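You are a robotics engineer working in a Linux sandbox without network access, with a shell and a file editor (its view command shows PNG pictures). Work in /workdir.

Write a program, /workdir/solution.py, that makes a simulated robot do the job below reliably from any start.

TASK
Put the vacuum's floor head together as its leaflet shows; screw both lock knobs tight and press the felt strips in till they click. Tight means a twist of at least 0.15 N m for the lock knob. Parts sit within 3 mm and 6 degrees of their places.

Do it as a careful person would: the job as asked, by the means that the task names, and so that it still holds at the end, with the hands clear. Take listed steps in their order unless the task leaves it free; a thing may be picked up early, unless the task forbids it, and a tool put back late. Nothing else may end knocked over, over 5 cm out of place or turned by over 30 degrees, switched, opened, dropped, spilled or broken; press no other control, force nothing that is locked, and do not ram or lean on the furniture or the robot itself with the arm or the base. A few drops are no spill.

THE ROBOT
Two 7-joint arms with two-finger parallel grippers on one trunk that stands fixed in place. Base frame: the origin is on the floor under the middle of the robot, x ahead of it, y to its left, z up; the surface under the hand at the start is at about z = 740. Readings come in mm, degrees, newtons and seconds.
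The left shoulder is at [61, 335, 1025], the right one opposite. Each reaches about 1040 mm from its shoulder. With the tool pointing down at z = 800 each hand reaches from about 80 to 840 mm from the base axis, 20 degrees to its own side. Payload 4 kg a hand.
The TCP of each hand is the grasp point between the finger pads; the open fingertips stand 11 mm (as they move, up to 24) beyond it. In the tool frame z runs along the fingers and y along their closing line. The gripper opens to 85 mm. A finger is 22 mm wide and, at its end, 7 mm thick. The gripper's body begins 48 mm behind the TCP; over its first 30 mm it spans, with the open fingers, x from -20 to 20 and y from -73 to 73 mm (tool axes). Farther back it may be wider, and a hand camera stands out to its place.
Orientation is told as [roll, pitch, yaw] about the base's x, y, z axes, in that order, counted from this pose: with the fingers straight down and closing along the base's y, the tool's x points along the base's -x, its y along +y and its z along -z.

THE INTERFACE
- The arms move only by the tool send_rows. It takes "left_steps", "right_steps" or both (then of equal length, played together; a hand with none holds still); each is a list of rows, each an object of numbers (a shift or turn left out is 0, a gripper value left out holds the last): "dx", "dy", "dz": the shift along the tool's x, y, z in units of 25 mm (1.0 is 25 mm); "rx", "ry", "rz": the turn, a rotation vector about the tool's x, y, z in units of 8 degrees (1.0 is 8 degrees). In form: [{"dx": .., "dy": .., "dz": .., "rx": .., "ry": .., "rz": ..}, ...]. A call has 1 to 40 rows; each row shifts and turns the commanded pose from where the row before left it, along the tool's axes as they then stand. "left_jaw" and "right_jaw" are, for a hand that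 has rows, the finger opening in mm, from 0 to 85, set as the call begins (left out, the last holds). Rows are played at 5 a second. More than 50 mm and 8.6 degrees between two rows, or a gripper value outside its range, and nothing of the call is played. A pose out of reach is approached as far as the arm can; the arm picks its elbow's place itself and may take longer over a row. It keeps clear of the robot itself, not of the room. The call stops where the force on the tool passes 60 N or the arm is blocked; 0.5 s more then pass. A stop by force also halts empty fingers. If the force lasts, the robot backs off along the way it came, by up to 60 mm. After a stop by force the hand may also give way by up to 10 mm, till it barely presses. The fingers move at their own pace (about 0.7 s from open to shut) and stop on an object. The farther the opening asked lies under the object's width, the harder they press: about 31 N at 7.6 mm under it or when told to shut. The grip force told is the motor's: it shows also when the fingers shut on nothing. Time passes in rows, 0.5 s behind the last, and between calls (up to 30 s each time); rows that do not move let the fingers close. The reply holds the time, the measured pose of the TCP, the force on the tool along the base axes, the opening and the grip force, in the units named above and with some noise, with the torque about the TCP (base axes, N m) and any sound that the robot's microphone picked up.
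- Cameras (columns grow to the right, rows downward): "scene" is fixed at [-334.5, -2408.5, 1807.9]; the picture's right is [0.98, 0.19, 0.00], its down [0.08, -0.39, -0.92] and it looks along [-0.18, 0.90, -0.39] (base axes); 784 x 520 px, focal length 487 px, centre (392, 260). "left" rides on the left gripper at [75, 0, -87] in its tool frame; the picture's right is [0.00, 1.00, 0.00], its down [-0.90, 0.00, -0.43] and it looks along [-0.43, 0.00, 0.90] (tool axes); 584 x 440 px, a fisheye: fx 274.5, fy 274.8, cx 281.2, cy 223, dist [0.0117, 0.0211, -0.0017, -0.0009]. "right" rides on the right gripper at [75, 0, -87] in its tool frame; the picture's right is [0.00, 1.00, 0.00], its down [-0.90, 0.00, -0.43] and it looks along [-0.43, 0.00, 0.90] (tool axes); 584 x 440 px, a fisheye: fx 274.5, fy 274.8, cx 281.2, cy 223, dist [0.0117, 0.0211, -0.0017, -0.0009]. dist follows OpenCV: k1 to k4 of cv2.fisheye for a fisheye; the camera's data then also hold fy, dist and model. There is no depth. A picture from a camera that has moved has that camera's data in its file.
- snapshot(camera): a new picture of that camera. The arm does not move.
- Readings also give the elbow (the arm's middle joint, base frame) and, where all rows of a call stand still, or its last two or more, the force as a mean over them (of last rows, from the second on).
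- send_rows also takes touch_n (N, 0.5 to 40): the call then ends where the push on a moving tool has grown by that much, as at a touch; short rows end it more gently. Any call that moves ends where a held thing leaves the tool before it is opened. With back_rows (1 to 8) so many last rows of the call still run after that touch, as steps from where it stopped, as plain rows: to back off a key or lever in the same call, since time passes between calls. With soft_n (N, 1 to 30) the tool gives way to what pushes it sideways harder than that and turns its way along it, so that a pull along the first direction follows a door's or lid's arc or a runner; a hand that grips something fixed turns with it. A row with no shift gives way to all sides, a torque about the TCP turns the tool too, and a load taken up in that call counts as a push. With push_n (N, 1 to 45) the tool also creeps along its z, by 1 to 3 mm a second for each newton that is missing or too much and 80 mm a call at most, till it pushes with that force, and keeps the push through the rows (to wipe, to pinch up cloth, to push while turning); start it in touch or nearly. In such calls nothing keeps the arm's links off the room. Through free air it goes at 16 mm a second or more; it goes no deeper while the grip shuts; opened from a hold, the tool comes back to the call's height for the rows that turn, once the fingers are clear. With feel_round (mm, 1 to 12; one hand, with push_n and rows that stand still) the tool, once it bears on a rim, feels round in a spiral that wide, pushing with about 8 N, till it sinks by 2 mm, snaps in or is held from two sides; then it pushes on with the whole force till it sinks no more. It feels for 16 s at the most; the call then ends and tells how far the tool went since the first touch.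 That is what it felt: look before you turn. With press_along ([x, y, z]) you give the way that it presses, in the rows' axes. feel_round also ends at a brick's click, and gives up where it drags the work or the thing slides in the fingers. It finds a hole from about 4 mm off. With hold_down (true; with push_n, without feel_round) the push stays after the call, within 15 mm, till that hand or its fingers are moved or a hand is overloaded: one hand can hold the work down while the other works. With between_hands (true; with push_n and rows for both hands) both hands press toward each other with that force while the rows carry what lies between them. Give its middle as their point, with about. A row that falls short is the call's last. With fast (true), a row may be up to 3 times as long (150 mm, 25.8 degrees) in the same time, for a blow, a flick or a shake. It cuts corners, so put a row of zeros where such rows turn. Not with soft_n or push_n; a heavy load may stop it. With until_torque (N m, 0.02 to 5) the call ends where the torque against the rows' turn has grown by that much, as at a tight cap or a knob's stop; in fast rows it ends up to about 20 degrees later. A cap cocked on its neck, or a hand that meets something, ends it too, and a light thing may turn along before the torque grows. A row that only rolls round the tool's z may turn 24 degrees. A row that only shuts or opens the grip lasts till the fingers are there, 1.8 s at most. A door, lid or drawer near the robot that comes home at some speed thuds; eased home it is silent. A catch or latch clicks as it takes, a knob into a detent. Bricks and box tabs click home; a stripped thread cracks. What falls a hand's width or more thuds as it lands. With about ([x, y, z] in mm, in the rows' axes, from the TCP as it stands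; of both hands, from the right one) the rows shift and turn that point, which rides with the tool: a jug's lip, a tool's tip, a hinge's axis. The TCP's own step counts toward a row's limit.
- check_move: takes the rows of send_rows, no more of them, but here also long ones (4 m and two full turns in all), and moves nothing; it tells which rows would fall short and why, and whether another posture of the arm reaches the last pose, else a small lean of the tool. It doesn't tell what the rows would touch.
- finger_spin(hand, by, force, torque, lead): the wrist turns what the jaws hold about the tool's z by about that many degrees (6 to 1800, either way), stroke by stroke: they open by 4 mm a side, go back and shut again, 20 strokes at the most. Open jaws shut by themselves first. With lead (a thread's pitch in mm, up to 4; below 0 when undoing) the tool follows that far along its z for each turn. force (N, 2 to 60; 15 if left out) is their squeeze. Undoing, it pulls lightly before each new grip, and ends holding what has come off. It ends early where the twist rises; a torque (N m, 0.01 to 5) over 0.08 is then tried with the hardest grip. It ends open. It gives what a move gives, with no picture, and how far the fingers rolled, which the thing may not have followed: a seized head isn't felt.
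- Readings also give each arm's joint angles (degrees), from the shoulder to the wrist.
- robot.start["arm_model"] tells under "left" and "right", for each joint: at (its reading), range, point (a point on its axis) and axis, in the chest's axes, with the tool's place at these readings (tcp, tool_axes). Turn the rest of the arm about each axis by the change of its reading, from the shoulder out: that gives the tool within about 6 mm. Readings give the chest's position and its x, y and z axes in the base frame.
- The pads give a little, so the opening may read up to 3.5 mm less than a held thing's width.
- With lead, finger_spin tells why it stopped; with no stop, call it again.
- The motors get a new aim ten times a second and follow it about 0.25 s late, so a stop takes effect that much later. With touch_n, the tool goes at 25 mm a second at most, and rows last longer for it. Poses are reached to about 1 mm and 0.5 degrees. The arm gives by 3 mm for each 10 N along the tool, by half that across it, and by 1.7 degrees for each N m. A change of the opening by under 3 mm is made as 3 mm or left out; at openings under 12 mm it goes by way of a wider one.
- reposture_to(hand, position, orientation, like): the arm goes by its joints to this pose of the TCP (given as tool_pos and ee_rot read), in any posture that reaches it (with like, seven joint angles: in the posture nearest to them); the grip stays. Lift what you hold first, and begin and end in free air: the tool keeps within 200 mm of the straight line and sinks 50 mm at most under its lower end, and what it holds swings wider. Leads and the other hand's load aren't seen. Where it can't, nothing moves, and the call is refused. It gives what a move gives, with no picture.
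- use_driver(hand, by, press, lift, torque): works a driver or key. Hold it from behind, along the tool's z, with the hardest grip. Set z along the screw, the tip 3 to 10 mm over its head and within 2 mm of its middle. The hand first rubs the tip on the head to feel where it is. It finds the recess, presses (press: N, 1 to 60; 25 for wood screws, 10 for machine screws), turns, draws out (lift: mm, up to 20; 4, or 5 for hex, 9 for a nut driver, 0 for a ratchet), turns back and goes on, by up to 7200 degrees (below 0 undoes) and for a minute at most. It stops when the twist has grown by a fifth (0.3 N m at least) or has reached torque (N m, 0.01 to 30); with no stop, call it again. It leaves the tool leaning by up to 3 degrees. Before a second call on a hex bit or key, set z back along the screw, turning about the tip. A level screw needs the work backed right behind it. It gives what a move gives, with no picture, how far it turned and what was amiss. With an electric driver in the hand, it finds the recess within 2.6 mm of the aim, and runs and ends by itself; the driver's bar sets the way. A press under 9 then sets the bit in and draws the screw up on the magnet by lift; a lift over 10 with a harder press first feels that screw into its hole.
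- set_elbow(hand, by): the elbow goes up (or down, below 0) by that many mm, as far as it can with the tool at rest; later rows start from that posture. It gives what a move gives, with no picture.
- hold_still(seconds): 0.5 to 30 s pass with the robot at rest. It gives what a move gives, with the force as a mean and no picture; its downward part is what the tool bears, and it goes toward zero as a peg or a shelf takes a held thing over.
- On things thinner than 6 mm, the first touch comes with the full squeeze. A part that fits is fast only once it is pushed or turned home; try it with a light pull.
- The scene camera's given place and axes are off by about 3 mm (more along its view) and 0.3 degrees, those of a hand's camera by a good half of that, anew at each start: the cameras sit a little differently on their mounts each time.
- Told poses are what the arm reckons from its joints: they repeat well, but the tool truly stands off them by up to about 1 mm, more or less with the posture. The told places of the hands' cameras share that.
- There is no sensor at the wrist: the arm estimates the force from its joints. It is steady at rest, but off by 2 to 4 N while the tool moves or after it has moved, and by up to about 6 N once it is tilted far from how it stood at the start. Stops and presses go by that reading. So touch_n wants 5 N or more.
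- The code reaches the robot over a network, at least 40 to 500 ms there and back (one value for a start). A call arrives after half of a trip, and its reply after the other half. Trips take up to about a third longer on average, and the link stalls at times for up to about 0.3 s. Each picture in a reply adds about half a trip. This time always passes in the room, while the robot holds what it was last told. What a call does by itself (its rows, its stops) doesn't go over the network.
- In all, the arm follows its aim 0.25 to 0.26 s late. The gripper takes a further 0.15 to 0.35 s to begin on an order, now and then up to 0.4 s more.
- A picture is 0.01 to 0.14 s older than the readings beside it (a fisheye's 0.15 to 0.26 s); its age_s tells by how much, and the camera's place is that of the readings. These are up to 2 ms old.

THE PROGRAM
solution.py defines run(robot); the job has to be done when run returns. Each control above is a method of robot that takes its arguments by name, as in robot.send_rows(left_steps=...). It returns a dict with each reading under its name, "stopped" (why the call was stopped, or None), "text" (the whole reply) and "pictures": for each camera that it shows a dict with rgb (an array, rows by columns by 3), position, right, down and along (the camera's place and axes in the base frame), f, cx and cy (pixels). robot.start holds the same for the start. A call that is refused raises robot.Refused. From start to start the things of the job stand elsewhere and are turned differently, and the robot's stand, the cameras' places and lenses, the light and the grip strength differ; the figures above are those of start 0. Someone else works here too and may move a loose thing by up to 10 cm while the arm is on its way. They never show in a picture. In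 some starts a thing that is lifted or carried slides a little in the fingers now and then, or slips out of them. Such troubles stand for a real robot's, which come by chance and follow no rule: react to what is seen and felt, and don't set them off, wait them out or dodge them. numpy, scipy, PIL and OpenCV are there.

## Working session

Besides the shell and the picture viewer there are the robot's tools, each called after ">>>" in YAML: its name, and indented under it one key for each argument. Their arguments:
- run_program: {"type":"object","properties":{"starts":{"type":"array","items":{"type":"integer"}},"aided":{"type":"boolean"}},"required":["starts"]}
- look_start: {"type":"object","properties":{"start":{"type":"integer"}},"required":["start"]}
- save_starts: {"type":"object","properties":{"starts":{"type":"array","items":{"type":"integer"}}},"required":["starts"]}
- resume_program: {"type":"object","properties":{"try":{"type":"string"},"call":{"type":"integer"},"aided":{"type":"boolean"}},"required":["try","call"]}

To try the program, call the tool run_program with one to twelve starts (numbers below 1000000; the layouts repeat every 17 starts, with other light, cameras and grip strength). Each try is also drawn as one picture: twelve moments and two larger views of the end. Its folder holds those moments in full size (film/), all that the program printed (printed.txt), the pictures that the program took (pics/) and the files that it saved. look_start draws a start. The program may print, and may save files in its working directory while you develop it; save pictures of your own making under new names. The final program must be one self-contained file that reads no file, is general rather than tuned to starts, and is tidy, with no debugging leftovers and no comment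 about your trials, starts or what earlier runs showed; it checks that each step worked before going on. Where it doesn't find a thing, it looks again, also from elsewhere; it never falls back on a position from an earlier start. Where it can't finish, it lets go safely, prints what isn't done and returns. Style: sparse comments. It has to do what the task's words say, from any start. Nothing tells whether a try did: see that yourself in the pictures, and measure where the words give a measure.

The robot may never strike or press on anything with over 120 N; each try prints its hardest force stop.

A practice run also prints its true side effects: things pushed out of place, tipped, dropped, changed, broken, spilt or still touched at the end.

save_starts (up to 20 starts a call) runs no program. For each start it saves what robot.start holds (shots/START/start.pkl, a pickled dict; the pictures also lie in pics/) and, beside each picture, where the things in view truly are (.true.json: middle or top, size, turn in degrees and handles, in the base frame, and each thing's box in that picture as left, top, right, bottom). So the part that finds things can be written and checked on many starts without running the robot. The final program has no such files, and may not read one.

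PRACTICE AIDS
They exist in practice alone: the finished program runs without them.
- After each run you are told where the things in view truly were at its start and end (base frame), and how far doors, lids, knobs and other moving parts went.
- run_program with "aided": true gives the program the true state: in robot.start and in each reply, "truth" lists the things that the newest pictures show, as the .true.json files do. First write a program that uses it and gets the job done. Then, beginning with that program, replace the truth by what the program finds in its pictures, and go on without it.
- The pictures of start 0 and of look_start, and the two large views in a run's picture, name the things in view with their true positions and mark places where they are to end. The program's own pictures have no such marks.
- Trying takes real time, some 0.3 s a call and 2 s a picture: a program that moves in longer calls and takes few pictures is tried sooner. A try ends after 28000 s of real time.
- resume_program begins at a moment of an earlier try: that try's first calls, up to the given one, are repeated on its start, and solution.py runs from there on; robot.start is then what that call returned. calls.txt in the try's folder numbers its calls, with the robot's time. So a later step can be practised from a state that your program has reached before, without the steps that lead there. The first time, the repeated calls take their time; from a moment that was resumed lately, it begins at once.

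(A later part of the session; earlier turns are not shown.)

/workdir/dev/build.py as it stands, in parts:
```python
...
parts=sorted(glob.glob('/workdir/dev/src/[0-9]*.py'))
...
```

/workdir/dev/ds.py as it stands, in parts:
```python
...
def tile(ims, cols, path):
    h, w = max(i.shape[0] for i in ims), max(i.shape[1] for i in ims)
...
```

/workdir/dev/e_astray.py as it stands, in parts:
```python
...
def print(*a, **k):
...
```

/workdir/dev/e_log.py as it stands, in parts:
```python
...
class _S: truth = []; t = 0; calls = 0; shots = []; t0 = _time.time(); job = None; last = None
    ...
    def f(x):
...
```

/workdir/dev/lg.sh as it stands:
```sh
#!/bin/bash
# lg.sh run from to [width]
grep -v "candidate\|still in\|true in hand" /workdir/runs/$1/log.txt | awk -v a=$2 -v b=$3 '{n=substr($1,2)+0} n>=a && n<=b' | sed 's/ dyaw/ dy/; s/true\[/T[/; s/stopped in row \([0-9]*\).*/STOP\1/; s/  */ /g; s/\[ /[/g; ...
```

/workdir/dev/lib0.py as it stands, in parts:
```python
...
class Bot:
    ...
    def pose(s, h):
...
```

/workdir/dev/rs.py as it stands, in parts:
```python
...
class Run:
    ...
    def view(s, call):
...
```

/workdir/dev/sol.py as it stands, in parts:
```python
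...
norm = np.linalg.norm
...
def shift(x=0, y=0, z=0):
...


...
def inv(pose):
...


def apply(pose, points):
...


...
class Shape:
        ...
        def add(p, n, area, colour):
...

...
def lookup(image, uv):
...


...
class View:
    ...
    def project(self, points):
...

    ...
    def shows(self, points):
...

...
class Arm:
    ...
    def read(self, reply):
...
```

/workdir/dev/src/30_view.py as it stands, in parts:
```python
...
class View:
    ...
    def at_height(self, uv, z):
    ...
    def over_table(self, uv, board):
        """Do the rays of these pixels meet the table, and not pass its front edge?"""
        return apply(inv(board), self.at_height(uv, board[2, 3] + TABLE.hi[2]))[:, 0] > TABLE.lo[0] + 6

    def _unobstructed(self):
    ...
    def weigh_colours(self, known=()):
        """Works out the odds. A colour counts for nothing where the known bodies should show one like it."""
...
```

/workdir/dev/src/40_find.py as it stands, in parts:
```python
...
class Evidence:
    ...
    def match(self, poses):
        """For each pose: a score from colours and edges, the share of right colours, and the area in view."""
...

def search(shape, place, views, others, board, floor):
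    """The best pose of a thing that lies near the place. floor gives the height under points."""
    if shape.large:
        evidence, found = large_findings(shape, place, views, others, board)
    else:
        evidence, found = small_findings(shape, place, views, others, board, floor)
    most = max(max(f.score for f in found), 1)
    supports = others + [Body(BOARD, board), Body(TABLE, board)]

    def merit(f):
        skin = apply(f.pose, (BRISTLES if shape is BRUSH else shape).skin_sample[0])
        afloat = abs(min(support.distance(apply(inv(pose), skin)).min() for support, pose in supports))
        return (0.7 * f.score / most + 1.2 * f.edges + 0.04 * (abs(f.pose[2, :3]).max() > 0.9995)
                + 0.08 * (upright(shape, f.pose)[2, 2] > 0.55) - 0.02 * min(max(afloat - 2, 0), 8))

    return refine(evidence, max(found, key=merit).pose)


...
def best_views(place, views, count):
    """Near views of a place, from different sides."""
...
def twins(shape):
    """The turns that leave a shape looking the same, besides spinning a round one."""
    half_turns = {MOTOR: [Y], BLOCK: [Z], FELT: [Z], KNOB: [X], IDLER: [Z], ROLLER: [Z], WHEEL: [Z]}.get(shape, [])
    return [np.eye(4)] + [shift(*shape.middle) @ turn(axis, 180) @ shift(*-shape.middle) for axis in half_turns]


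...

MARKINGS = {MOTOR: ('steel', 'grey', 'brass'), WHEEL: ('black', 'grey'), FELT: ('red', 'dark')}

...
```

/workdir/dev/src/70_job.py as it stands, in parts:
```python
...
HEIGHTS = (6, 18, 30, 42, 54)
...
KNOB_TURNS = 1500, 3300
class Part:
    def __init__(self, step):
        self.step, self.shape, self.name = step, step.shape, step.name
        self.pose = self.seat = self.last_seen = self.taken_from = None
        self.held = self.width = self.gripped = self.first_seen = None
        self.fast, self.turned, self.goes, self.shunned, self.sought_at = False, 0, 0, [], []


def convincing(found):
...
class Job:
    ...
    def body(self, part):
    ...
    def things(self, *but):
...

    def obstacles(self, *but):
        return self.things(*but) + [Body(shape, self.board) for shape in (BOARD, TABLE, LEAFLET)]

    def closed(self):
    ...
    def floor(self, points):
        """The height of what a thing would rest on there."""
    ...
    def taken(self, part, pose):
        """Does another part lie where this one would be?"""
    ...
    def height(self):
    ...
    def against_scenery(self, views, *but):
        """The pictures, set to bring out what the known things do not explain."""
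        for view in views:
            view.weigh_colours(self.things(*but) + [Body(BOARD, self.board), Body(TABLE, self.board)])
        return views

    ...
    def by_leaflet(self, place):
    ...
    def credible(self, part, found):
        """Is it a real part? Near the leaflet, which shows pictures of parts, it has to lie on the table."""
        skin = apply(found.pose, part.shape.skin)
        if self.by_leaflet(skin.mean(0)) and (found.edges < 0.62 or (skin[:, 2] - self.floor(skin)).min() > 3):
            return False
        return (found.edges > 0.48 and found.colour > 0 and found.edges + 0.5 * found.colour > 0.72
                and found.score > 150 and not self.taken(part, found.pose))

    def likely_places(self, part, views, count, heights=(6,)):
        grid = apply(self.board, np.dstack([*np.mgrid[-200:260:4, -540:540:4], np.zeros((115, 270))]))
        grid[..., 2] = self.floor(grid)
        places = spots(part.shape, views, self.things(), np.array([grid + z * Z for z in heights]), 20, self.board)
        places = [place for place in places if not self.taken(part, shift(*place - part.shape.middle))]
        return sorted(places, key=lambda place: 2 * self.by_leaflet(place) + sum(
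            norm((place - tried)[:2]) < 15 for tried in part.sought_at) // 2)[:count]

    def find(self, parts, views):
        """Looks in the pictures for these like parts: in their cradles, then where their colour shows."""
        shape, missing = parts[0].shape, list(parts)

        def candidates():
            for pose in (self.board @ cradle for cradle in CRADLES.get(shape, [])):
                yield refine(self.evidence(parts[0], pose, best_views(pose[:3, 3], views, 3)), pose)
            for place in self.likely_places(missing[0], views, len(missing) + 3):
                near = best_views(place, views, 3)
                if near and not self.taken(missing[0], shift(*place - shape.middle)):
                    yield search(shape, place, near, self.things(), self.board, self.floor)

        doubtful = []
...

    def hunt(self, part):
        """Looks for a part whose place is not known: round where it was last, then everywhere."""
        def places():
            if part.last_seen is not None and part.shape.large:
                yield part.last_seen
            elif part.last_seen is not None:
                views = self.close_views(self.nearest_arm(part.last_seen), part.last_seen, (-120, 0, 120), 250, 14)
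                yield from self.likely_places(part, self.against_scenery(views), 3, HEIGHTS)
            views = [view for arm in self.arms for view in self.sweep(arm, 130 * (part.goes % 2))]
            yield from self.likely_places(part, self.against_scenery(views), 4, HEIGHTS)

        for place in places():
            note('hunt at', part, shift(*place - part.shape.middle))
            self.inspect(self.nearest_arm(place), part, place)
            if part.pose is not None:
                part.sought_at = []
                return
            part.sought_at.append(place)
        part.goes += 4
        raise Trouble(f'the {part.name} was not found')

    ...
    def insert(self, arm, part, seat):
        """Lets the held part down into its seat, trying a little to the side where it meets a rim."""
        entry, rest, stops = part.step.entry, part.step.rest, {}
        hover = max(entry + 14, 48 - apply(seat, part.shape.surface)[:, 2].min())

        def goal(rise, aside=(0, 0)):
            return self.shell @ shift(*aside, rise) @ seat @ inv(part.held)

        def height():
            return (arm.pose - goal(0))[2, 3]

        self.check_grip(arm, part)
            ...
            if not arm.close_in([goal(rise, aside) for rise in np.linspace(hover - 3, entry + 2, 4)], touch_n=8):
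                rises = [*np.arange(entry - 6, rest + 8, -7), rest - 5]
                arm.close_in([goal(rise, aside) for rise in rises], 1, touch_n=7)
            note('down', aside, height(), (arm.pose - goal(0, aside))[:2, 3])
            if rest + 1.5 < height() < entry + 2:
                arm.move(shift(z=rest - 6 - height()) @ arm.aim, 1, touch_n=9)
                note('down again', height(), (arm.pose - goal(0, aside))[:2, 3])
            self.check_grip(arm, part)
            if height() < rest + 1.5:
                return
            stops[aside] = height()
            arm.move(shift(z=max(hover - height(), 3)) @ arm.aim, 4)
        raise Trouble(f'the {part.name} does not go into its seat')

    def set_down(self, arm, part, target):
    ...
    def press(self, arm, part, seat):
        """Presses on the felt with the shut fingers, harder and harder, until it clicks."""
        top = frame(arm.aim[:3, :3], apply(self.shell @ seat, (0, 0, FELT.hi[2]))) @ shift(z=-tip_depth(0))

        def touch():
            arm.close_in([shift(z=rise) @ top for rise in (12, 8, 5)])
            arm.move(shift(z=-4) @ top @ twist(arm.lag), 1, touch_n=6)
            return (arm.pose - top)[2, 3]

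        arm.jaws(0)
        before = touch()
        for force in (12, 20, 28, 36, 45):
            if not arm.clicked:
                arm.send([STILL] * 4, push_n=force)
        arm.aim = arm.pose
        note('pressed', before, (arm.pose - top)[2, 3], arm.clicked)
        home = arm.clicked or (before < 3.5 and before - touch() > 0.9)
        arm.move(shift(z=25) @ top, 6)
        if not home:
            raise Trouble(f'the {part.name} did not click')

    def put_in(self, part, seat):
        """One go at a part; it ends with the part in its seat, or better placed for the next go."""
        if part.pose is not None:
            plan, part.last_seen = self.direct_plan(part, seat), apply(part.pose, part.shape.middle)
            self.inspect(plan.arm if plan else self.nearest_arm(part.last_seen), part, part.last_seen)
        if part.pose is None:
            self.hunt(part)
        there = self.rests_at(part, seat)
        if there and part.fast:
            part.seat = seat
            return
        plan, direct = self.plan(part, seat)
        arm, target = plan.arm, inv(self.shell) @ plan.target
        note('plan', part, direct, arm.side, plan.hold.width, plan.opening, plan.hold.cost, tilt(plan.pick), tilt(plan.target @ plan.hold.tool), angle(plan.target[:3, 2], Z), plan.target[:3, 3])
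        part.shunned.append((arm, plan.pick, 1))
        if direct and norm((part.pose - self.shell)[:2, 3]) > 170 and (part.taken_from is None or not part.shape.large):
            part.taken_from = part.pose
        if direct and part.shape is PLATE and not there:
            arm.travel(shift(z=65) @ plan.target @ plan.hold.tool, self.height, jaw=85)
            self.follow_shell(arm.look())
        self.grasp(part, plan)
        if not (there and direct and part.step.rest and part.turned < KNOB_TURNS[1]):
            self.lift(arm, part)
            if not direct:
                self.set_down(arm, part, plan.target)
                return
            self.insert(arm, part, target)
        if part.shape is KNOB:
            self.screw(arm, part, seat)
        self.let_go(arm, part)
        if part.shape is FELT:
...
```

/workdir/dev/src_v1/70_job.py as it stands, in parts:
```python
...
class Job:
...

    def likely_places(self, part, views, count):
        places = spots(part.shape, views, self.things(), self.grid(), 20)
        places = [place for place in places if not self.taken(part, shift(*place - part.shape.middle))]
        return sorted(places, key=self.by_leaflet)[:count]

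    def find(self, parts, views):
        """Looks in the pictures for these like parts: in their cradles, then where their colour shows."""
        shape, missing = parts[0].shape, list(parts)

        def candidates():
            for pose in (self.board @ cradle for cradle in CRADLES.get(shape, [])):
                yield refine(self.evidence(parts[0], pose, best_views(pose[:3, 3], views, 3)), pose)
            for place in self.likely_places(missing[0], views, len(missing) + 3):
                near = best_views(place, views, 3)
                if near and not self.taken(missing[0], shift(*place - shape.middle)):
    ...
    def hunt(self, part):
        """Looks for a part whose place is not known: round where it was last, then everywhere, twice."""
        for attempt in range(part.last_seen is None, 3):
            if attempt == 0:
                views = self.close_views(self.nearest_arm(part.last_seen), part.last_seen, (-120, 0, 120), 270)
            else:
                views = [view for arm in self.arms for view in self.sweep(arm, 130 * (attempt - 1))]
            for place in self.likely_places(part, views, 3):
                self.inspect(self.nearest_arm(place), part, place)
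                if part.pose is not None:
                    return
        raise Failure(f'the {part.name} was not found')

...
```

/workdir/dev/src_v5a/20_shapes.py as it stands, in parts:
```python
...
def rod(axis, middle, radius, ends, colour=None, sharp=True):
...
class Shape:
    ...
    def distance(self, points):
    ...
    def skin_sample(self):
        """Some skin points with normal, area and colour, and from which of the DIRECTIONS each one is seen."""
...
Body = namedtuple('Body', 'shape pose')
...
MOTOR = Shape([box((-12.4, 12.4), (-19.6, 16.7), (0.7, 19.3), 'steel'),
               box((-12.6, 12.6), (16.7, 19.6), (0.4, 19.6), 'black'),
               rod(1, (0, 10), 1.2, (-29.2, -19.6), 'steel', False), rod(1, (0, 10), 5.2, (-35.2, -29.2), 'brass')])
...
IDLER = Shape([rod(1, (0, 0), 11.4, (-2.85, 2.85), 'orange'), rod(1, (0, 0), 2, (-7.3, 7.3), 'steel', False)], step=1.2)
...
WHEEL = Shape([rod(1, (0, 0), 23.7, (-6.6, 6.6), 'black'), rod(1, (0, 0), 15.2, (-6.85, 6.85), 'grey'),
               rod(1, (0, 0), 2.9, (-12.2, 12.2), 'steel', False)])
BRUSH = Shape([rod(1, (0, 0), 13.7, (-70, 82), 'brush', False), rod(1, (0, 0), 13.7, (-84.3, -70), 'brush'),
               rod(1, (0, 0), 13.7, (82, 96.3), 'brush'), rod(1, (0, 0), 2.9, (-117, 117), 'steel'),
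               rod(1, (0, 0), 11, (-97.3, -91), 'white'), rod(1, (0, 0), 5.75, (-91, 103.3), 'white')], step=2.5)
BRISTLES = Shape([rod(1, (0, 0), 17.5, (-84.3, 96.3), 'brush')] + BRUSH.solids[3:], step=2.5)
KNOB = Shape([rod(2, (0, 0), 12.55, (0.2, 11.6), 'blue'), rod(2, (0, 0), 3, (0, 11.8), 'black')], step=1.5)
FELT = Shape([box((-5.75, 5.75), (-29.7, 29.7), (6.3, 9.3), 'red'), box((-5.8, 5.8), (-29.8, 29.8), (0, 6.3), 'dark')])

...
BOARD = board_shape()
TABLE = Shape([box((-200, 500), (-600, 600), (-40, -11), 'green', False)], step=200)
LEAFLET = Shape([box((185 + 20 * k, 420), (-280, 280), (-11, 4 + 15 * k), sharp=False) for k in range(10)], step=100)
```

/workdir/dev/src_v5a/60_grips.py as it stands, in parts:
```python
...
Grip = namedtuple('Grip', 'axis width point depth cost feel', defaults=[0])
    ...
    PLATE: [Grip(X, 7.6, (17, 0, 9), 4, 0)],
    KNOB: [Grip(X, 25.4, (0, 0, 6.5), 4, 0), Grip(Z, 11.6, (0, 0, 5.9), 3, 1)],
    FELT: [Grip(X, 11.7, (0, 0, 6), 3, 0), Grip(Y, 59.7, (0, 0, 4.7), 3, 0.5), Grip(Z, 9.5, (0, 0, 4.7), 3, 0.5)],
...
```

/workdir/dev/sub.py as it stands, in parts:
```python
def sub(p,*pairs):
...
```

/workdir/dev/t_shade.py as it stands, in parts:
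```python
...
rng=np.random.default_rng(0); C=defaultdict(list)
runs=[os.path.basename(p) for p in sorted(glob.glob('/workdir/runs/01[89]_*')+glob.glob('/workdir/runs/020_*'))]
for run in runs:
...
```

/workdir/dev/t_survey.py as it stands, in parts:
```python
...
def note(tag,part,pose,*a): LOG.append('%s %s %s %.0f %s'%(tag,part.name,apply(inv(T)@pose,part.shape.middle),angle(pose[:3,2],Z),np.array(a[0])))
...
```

View /tmp/a.png

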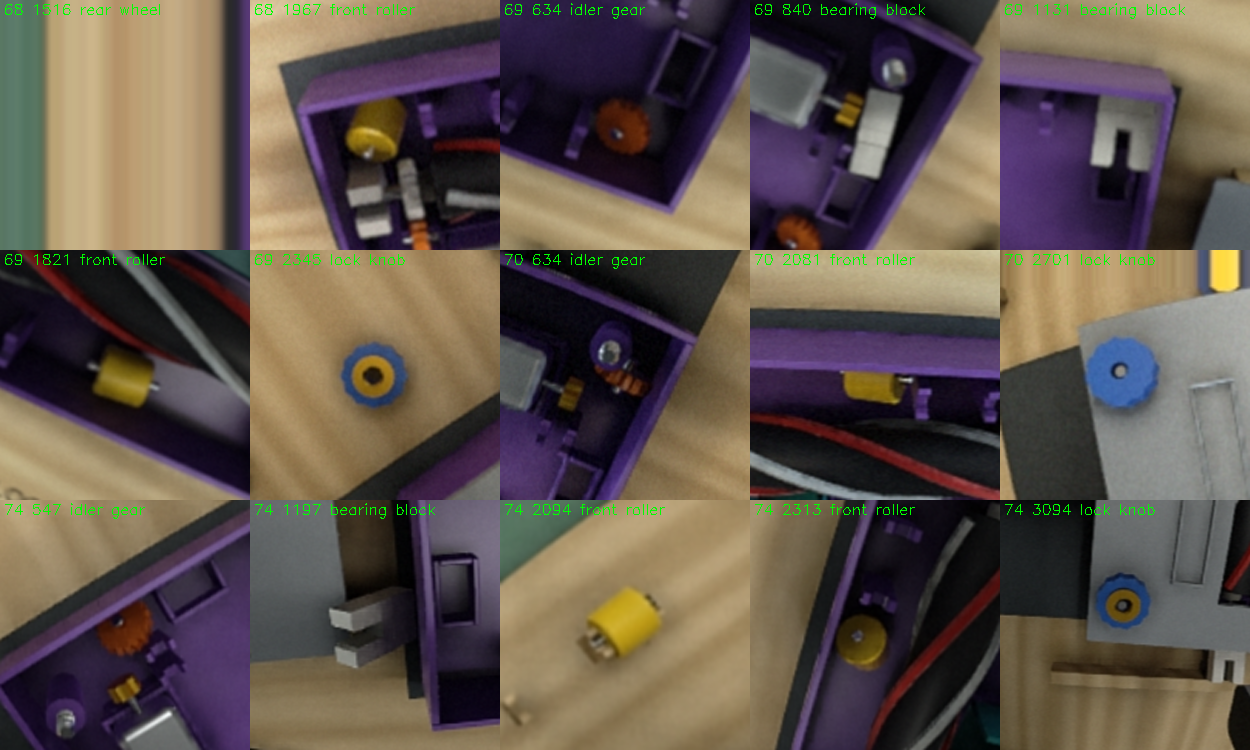

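```bash
cd /workdir/dev; cat > /tmp/t.py <<'E'
from rs import *
r=Run('023_start68'); p=np.array([668,10,753.])
cs=[c for c in r.shots if 1110<c<1516]
best=sorted(cs,key=lambda c: norm(r.shots[c]['told'][:3,3]-p))[:2]
ims=[r.view(c).rgb for c in best]; print(best)
for s in (68,69):
    im=np.array(Image.open(f'/workdir/runs/023_start{s}/pics/000_scene.png').convert('RGB')); ims.append(cv2.resize(im[150:330,290:530],(584,440),interpolation=cv2.INTER_CUBIC))
tile(ims,2,'/tmp/a.png')
E
PYTHONPATH=. python3 /tmp/t.py; bash lg.sh 023_start68 1110 1330 150 | grep -v "shell \|review\|====" | head -30
```

```text
#1110 ASTRAY rear wheel 69 -87
#1110 TROUBLE practice
#1124 hunt at rear wheel @[549.1 351.3 767.2] y0.0 err[-118.89 341.33 14.22] dy -39.0 tilt 0/79 T[668, 10, 753]
#1136 searched rear wheel @[532.4 335.6 740.4] y89.8 err[-135.57 325.59 -12.62] dy 50.8 tilt 14/79 T[668, 10, 753] (0.39 0.62 1310.38)
#1152 refined rear wheel @[533.1 335.5 740.] y89.7 err[-134.9 325.5 -12.97] dy 50.7 tilt 9/79 T[668, 10, 753] (0.13 0.69 1453.23)
#1156 searched rear wheel @[532.7 330. 734.5] y89.6 err[-135.32 320.02 -18.54] dy 50.6 tilt 8/79 T[668, 10, 753] (0.18 0.76 1805.11)
#1156 TROUBLE no grip reaches the rear wheel
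#1174 refined rear wheel @[533. 329.6 734.4] y89.4 err[-135.03 319.6 -18.57] dy 50.4 tilt 8/79 T[668, 10, 753] (0.16 0.80 1758.50)
#1178 searched rear wheel @[532.9 329.4 733.8] y89.4 err[-135.11 319.43 -19.2] dy 50.4 tilt 8/79 T[668, 10, 753] (0.19 0.80 1796.41)
#1178 TROUBLE no grip reaches the rear wheel
#1196 refined rear wheel @[532.6 329.4 733.4] y-89.2 err[-135.43 319.43 -19.57] dy 51.8 tilt 8/79 T[668, 10, 753] (0.18 0.75 1815.15)
#1200 searched rear wheel @[532.5 329.2 732.2] y-89.5 err[-135.51 319.23 -20.75] dy 51.5 tilt 8/79 T[668, 10, 753] (0.31 0.74 1239.80)
#1200 TROUBLE no grip reaches the rear wheel
#1218 refined rear wheel @[532.6 329.4 732.4] y89.5 err[-135.44 319.37 -20.62] dy 50.5 tilt 7/79 T[668, 10, 753] (0.10 0.70 977.01)
#1222 searched rear wheel @[532.8 326.8 734.7] y-89.4 err[-135.2 316.77 -18.29] dy 51.6 tilt 7/79 T[668, 10, 753] (-0.01 0.73 1751.01)
#1234 hunt at rear wheel @[340.5 618.8 794.2] y0.0 err[-327.51 608.85 41.22] dy -39.0 tilt 0/79 T[668, 10, 753]
#1246 searched rear wheel @[332.1 620.5 763.9] y-87.3 err[-335.91 610.47 10.9] dy 53.7 tilt 0/79 T[668, 10, 753] (-0.99 0.04 -7751.97)
#1246 hunt at rear wheel @[396.4 647. 782.2] y0.0 err[-271.58 636.98 29.22] dy -39.0 tilt 0/79 T[668, 10, 753]
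#1258 searched rear wheel @[417.9 718.2 773.2] y0.3 err[-250.08 708.23 20.23] dy -38.7 tilt 0/79 T[668, 10, 753] (-0.36 0.31 -2769.63)
#1258 hunt at rear wheel @[444.8 479.1 767.2] y0.0 err[-223.18 469.09 14.22] dy -39.0 tilt 0/79 T[668, 10, 753]
#1270 searched rear wheel @[429.7 473.5 733.2] y-88.3 err[-238.3 463.48 -19.8] dy 52.7 tilt 17/79 T[668, 10, 753] (-0.71 0.45 -883.41)
#1319 hunt at rear wheel @[457.3 255.1 755.2] y0.0 err[-210.66 245.12 2.22] dy -39.0 tilt 0/79 T[668, 10, 753]Traceback (most recent call last):
  File "/tmp/t.py", line 1, in <module>
    from rs import *
  File "/workdir/dev/rs.py", line 2, in <module>
    from ds import *
  File "/workdir/dev/ds.py", line 2, in <module>
    import numpy as np, cv2
ModuleNotFoundError: No module named 'cv2'
```

View /tmp/a.png

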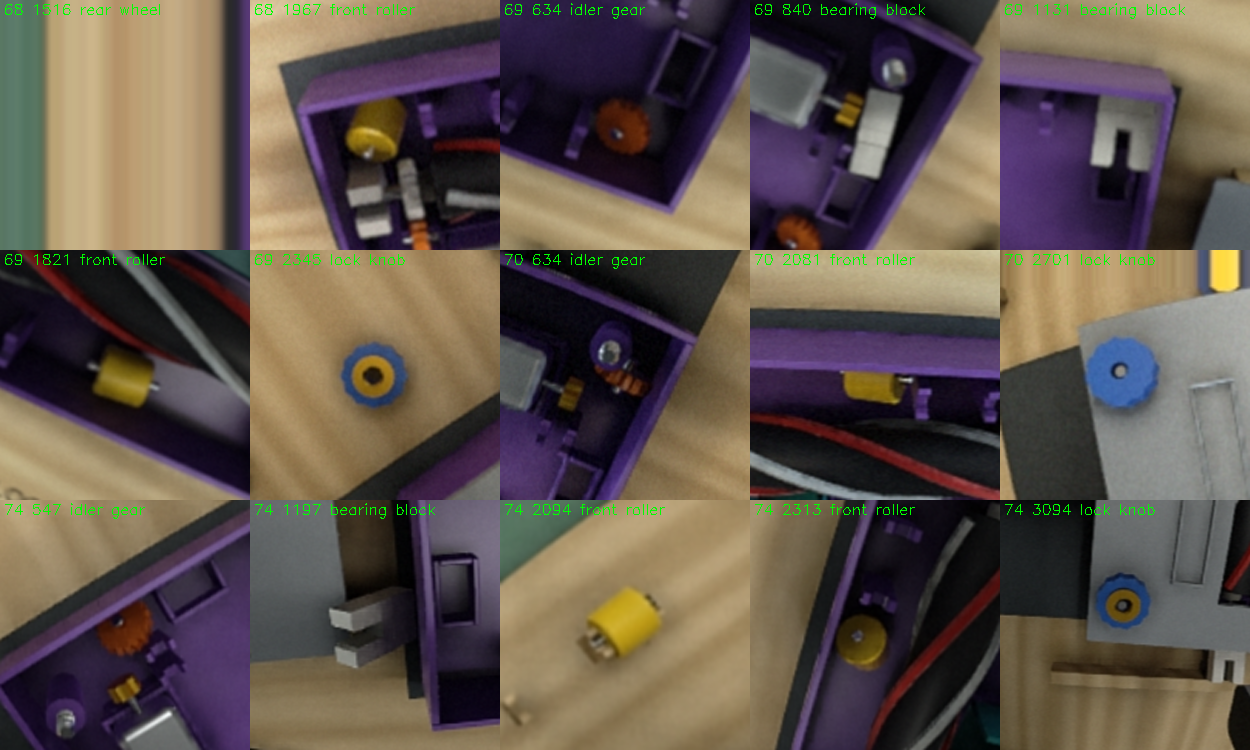

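```bash
cd /workdir/dev; cp /tmp/t.py t_tmp.py; python3 t_tmp.py; grep -n "hunt at rear" ../runs/023_start68/log.txt | sed 's/err.*//' | head -20
```

```text
[1360, 1348]
310:#1124 t2200 hunt at rear wheel @[549.1 351.3 767.2] y0.0 
358:#1234 t2491 hunt at rear wheel @[340.5 618.8 794.2] y0.0 
360:#1246 t2512 hunt at rear wheel @[396.4 647.  782.2] y0.0 
362:#1258 t2540 hunt at rear wheel @[444.8 479.1 767.2] y0.0 
364:#1319 t2651 hunt at rear wheel @[457.3 255.1 755.2] y0.0 
366:#1332 t2686 hunt at rear wheel @[609.4 211.5 803.2] y0.0 
368:#1344 t2718 hunt at rear wheel @[577.6 127.4 755.2] y0.0 
370:#1356 t2749 hunt at rear wheel @[573.7 103.4 757.2] y0.0 
374:#1382 t2813 hunt at rear wheel @[344.5 622.9 794.2] y0.0 
376:#1394 t2836 hunt at rear wheel @[408.4 647.  782.2] y0.0 
378:#1406 t2865 hunt at rear wheel @[384.4 646.9 782.2] y0.0 
380:#1467 t2978 hunt at rear wheel @[433.3 259.1 767.2] y0.0 
382:#1480 t3014 hunt at rear wheel @[457.3 259.1 767.2] y0.0 
384:#1492 t3047 hunt at rear wheel @[481.3 251.2 755.2] y0.0 
386:#1504 t3078 hunt at rear wheel @[428.8 475.1 755.2] y0.0 
400:#1558 t3188 hunt at rear wheel @[573.5 203.4 769.2] y0.0 
429:#1657 t3385 hunt at rear wheel @[577.5 207.4 767.2] y0.0 
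```

View /tmp/a.png

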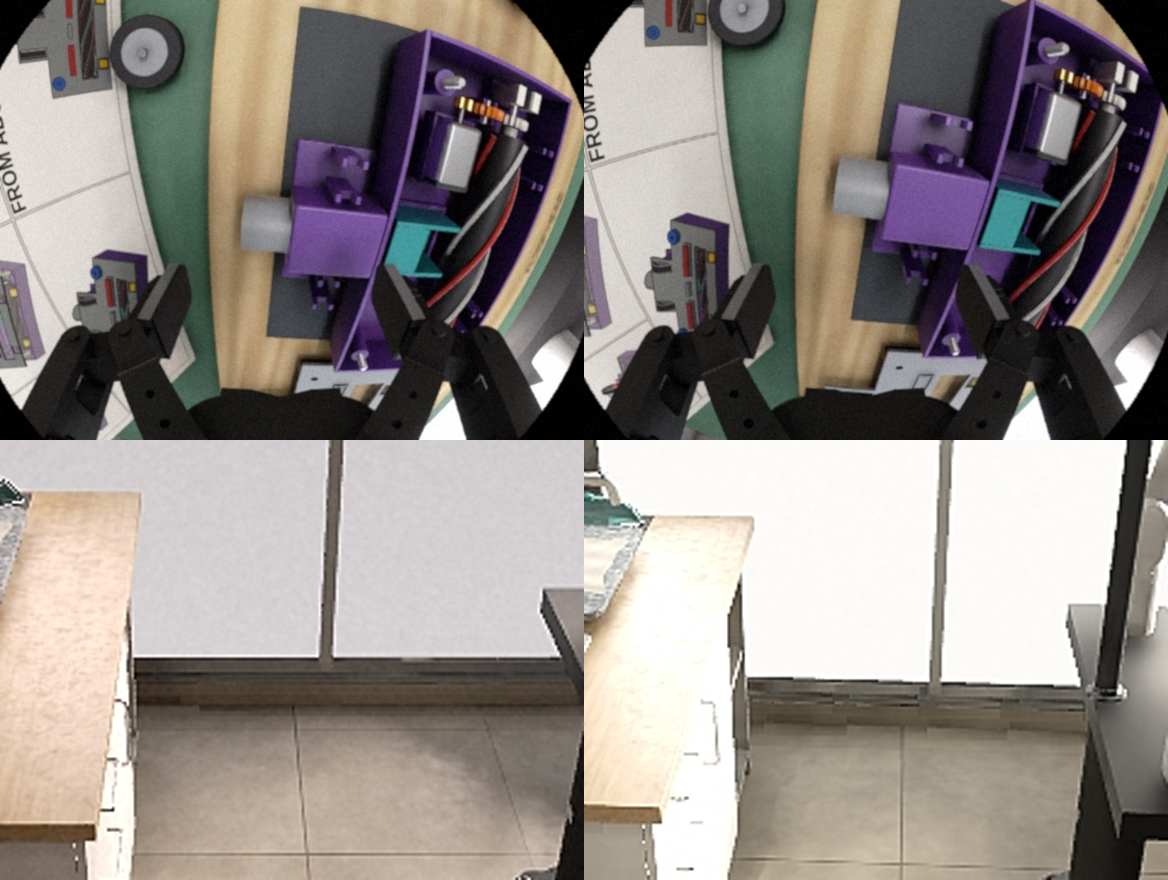

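```bash
cd /workdir/dev; cat > t_leaf.py <<'E'
from rs import *
import glob
seen=set(); ims=[]
for d in sorted(glob.glob('/workdir/runs/01[89]_*')+glob.glob('/workdir/runs/020_*')):
    n=int(d.split('start')[1])%17
    if n in seen: continue
    seen.add(n); r=Run(os.path.basename(d)); cs=sorted(r.shots); board=r.shots[cs[40]]['board']
    vs=[r.view(c) for c in cs[:26] if r.shots[c]['board'] is not None and not np.allclose(r.shots[c]['mount'],np.eye(4))]
    xs,ys=np.arange(420,-260,-4),np.arange(700,-700,-4); P=apply(board,np.dstack([*np.meshgrid(xs,ys,indexing='ij'),np.full((len(xs),len(ys)),-11)]))
    best=np.full(P.shape[:2],1e9); im=np.zeros(P.shape,np.uint8)
    for v in vs:
        dd=norm(P-v.eye,axis=2)+1e9*~v.shows(P); m=dd<best; best[m]=dd[m]; im[m]=lookup(v.rgb,v.project(P))[m]
    im[np.argmin(abs(xs-185)),::3]=(255,0,0); cv2.putText(im,'%d %d,%d'%(n,board[0,3],board[1,3]),(3,14),0,.45,(0,255,255),1); ims.append(im)
tile(ims,4,'/tmp/a.png')
E
python3 t_leaf.py
```

```text
(no output)
```

View /tmp/a.png

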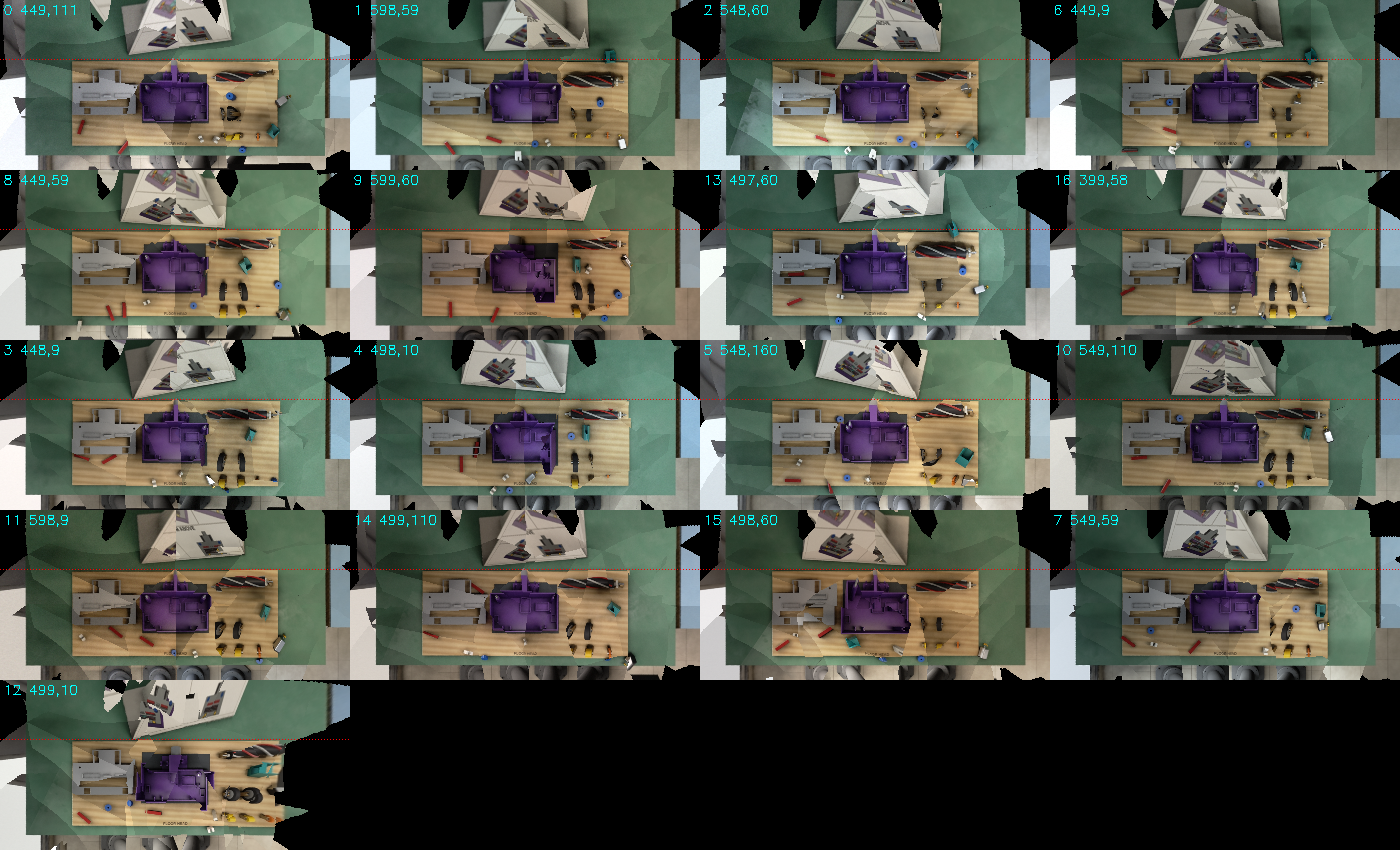

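```bash
cd /workdir/dev; cp -r src src_v5b; cat > /tmp/ed.py <<'E'
import sys,re; sys.path.insert(0,'/workdir/dev')
from sub import sub
sub('20_shapes.py',
("""KNOB = Shape([rod(2, (0, 0), 12.55, (0.2, 11.6), 'blue'), rod(2, (0, 0), 3, (0, 11.8), 'black')], step=1.5)
""","""KNOB = Shape([rod(2, (0, 0), 12.55, (2.6, 11.6), 'blue'), rod(2, (0, 0), 8, (0.1, 2.6), 'brass'),
              rod(2, (0, 0), 3, (-0.1, 11.8), 'black')], step=1.5)
"""))
sub('30_view.py',
('''        """Do the rays of these pixels meet the table, and not pass its front edge?"""
        return apply(inv(board), self.at_height(uv, board[2, 3] + TABLE.hi[2]))[:, 0] > TABLE.lo[0] + 6
''','''        """Do the rays of these pixels meet the table, and not pass its front edge or its ends?"""
        x, y, _ = apply(inv(board), self.at_height(uv, board[2, 3] + TABLE.hi[2])).T
        return (x > TABLE.lo[0] + 6) & (abs(y) < TABLE.hi[1] - 6)
'''))
sub('40_find.py',
("KNOB: [X], IDLER","IDLER"),
("MARKINGS = {MOTOR: ('steel', 'grey', 'brass'), WHEEL: ('black', 'grey'), FELT: ('red', 'dark')}",
 "MARKINGS = {MOTOR: ('steel', 'grey', 'brass'), WHEEL: ('black', 'grey'), KNOB: ('blue', 'brass'), FELT: ('red', 'dark')}"),
("""def search(shape""",'''def gap_to(bodies, shape, pose):
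    """How far a thing is from the nearest of the bodies; below 0 where it cuts into one."""
    skin = apply(pose, (BRISTLES if shape is BRUSH else shape).skin_sample[0])
    return min(body.shape.distance(apply(inv(body.pose), skin)).min() for body in bodies)


def search(shape'''),
("""        skin = apply(f.pose, (BRISTLES if shape is BRUSH else shape).skin_sample[0])
        afloat = abs(min(support.distance(apply(inv(pose), skin)).min() for support, pose in supports))
""","""        afloat = abs(gap_to(supports, shape, f.pose))
"""))
sub('60_grips.py',
("KNOB: [Grip(X, 25.4, (0, 0, 6.5), 4, 0), Grip(Z, 11.6, (0, 0, 5.9), 3, 1)]","KNOB: [Grip(Y, 25.4, (0, 0, 6.5), 4, 0), Grip(Z, 11.6, (0, 0, 5.9), 3, 1)]"))
sub('70_job.py',
("""        self.fast, self.turned, self.goes, self.shunned, self.sought_at = False, 0, 0, [], []
""","""        self.fast, self.turned, self.goes = False, 0, 0
        self.shunned, self.sought_at, self.stops = [], [], {}
"""),
("""    def obstacles(self, *but):
        return self.things(*but) + [Body(shape, self.board) for shape in (BOARD, TABLE, LEAFLET)]
""",'''    def scenery(self, *but):
        return self.things(*but) + [Body(BOARD, self.board), Body(TABLE, self.board)]

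    def obstacles(self, *but):
        """The scenery and the leaflet, which stands behind whatever lies on the table."""
        rears = [apply(inv(self.board) @ part.pose, part.shape.corners)[:, 0].max() - LEAFLET.lo[0]
                 for part in self.parts if part.pose is not None and self.by_leaflet(part.pose[:3, 3])]
        return self.scenery(*but) + [Body(LEAFLET, self.board @ shift(x=max(rears, default=0)))]
'''),
("view.weigh_colours(self.things(*but) + [Body(BOARD, self.board), Body(TABLE, self.board)])","view.weigh_colours(self.scenery(*but))"),
("""        skin = apply(found.pose, part.shape.skin)
        if self.by_leaflet(skin.mean(0)) and (found.edges < 0.62 or (skin[:, 2] - self.floor(skin)).min() > 3):
            return False
""","""        gap = gap_to(self.scenery(part), part.shape, found.pose)
        if gap < -6 or (self.by_leaflet(found.pose[:3, 3]) and (found.edges < 0.62 or gap > 3)):
            return False
"""),
("""    def likely_places(self, part, views, count, heights=(6,)):
""",'''    def findings(self, part, views, count, heights=(6,)):
        """What the pictures show at the places where the part's colours stand out most."""
'''),
("""        places = [place for place in places if not self.taken(part, shift(*place - part.shape.middle))]
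        return sorted(places, key=lambda place: 2 * self.by_leaflet(place) + sum(
            norm((place - tried)[:2]) < 15 for tried in part.sought_at) // 2)[:count]
""","""        places = [place for place in places if not self.taken(part, shift(*place - part.shape.middle))]
        drawn = [place for place in places if self.by_leaflet(place) and place[2] < self.floor(place) + 25]
        for place in [place for place in places if not self.by_leaflet(place)][:count] + drawn[:count // 2]:
            near = best_views(place, views, 3)
            if near and not self.taken(part, shift(*place - part.shape.middle)):
                yield search(part.shape, place, near, self.things(), self.board, self.floor)
"""),
("""            for place in self.likely_places(missing[0], views, len(missing) + 3):
                near = best_views(place, views, 3)
                if near and not self.taken(missing[0], shift(*place - shape.middle)):
                    yield search(shape, place, near, self.things(), self.board, self.floor)
""","""            yield from self.findings(parts[-1], views, len(missing) + 3)
"""),
("""    def hunt(self, part):
""",'''    def likely_places(self, part, views, count):
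        """Where to look for a lost part from close by; places that were tried before come later."""
        ranked = []
        for found in self.findings(part, self.against_scenery(views), 7, HEIGHTS):
            place, credible = apply(found.pose, part.shape.middle), self.credible(part, found)
            tries = sum(norm(place - tried) < 15 for tried in part.sought_at)
            note('candidate', part, found.pose, found[1:])
            ranked.append((found.edges + 0.5 * found.colour + 0.3 * credible - 0.3 * tries, place))
            if convincing(found) and credible and not tries:
                break
        return [place for merit, place in sorted(ranked, key=lambda entry: -entry[0])[:count] if merit > 0.3]

    def hunt(self, part):
'''),
("self.likely_places(part, self.against_scenery(views), 3, HEIGHTS)","self.likely_places(part, views, 2)"),
("self.likely_places(part, self.against_scenery(views), 4, HEIGHTS)","self.likely_places(part, views, 3)"),
("""        entry, rest, stops = part.step.entry, part.step.rest, {}
""","""        entry, rest, stops = part.step.entry, part.step.rest, part.stops
"""),
("""            if height() < rest + 1.5:
                return
            stops[aside] = height()
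""","""            stops[aside] = height()
            if height() < rest + 1.5:
                return
"""),
("""        home = arm.clicked or (before < 3.5 and before - touch() > 0.9)
""","""        home = arm.clicked or touch() < min(0.4, before - 0.9)
"""),
("""            part.seat = seat
            return
        plan, direct""","""            part.seat = seat
            return
        if not there or len(part.stops) > 15:
            part.stops = {}
        plan, direct"""),
("""        if not (there and direct and part.step.rest and part.turned < KNOB_TURNS[1]):
""","""        if not (there and direct and 0 < part.turned < KNOB_TURNS[1]):
"""))
E
python3 /tmp/ed.py; python3 build.py; cat > t_hunt.py <<'E'
"""replays the wide views of the logged hunts"""
from rs import *
import re
for run in sys.argv[1:]:
    r=Run(run); L=open(r.dir+'/log.txt').read().split('\n'); prev=0; cs=sorted(r.shots)
    for l in L:
        m=re.match(r'#(\d+) t\d+ hunt at (\w+ \w+)',l)
        if not m: continue
        c=int(m[1]); before=[k for k in cs if k<=c]
        marks=[int(x.split()[0][1:]) for x in L if re.search('searched|UPSET|TROUBLE|GIVEN|review|====',x) and x.startswith('#') and int(x.split()[0][1:])<=c]
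        ks=[k for k in before if k>max(marks)]
        if len(ks)<3: continue
        job=r.job(ks[-1]); part=[p for p in job.parts if p.name==m[2] and p.pose is None and p.seat is None]
        if not part: continue
        part=part[0]; vs=[r.view(k) for k in ks]; known=[apply(job.body(p).pose,p.shape.middle) for p in job.parts if p.name==m[2] and p.pose is not None]
        ts=[t for k in cs if abs(k-c)<70 and k>=ks[0] for t in r.shots[k]['truth'] if t['name']==m[2] and all(norm(q-t['centre'])>12 for q in known)]
        t0=time.time(); ps=job.likely_places(part,vs,3)
        if ts: p=np.array(ts[0]['centre'],float); d=[round(norm(q-p)) for q in ps]; seen=sum(v.shows(p[None])[0] and norm(v.eye-p)<430 for v in vs)
        print(run[-2:],c,m[2],len(vs),'views',*((apply(inv(job.shell),p).round(),'seen',seen,d,'OK' if d and d[0]<13 else 'MISS') if ts else ('no truth',len(ps))),'%.0fs'%(time.time()-t0),flush=True)
E
export OMP_NUM_THREADS=1 OPENBLAS_NUM_THREADS=1; (timeout 1500 python3 t_hunt.py 023_start68 023_start69 > /tmp/o1 2>&1 & timeout 1500 python3 t_hunt.py 023_start70 023_start74 > /tmp/o2 2>&1; wait); grep -c OK /tmp/o1 /tmp/o2; grep -v OK /tmp/o1 /tmp/o2 -h
```

```text
Still running in the background as job /tmp/bash_jobs.1000/ec8a4c42cd11 (pid 8188).
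```

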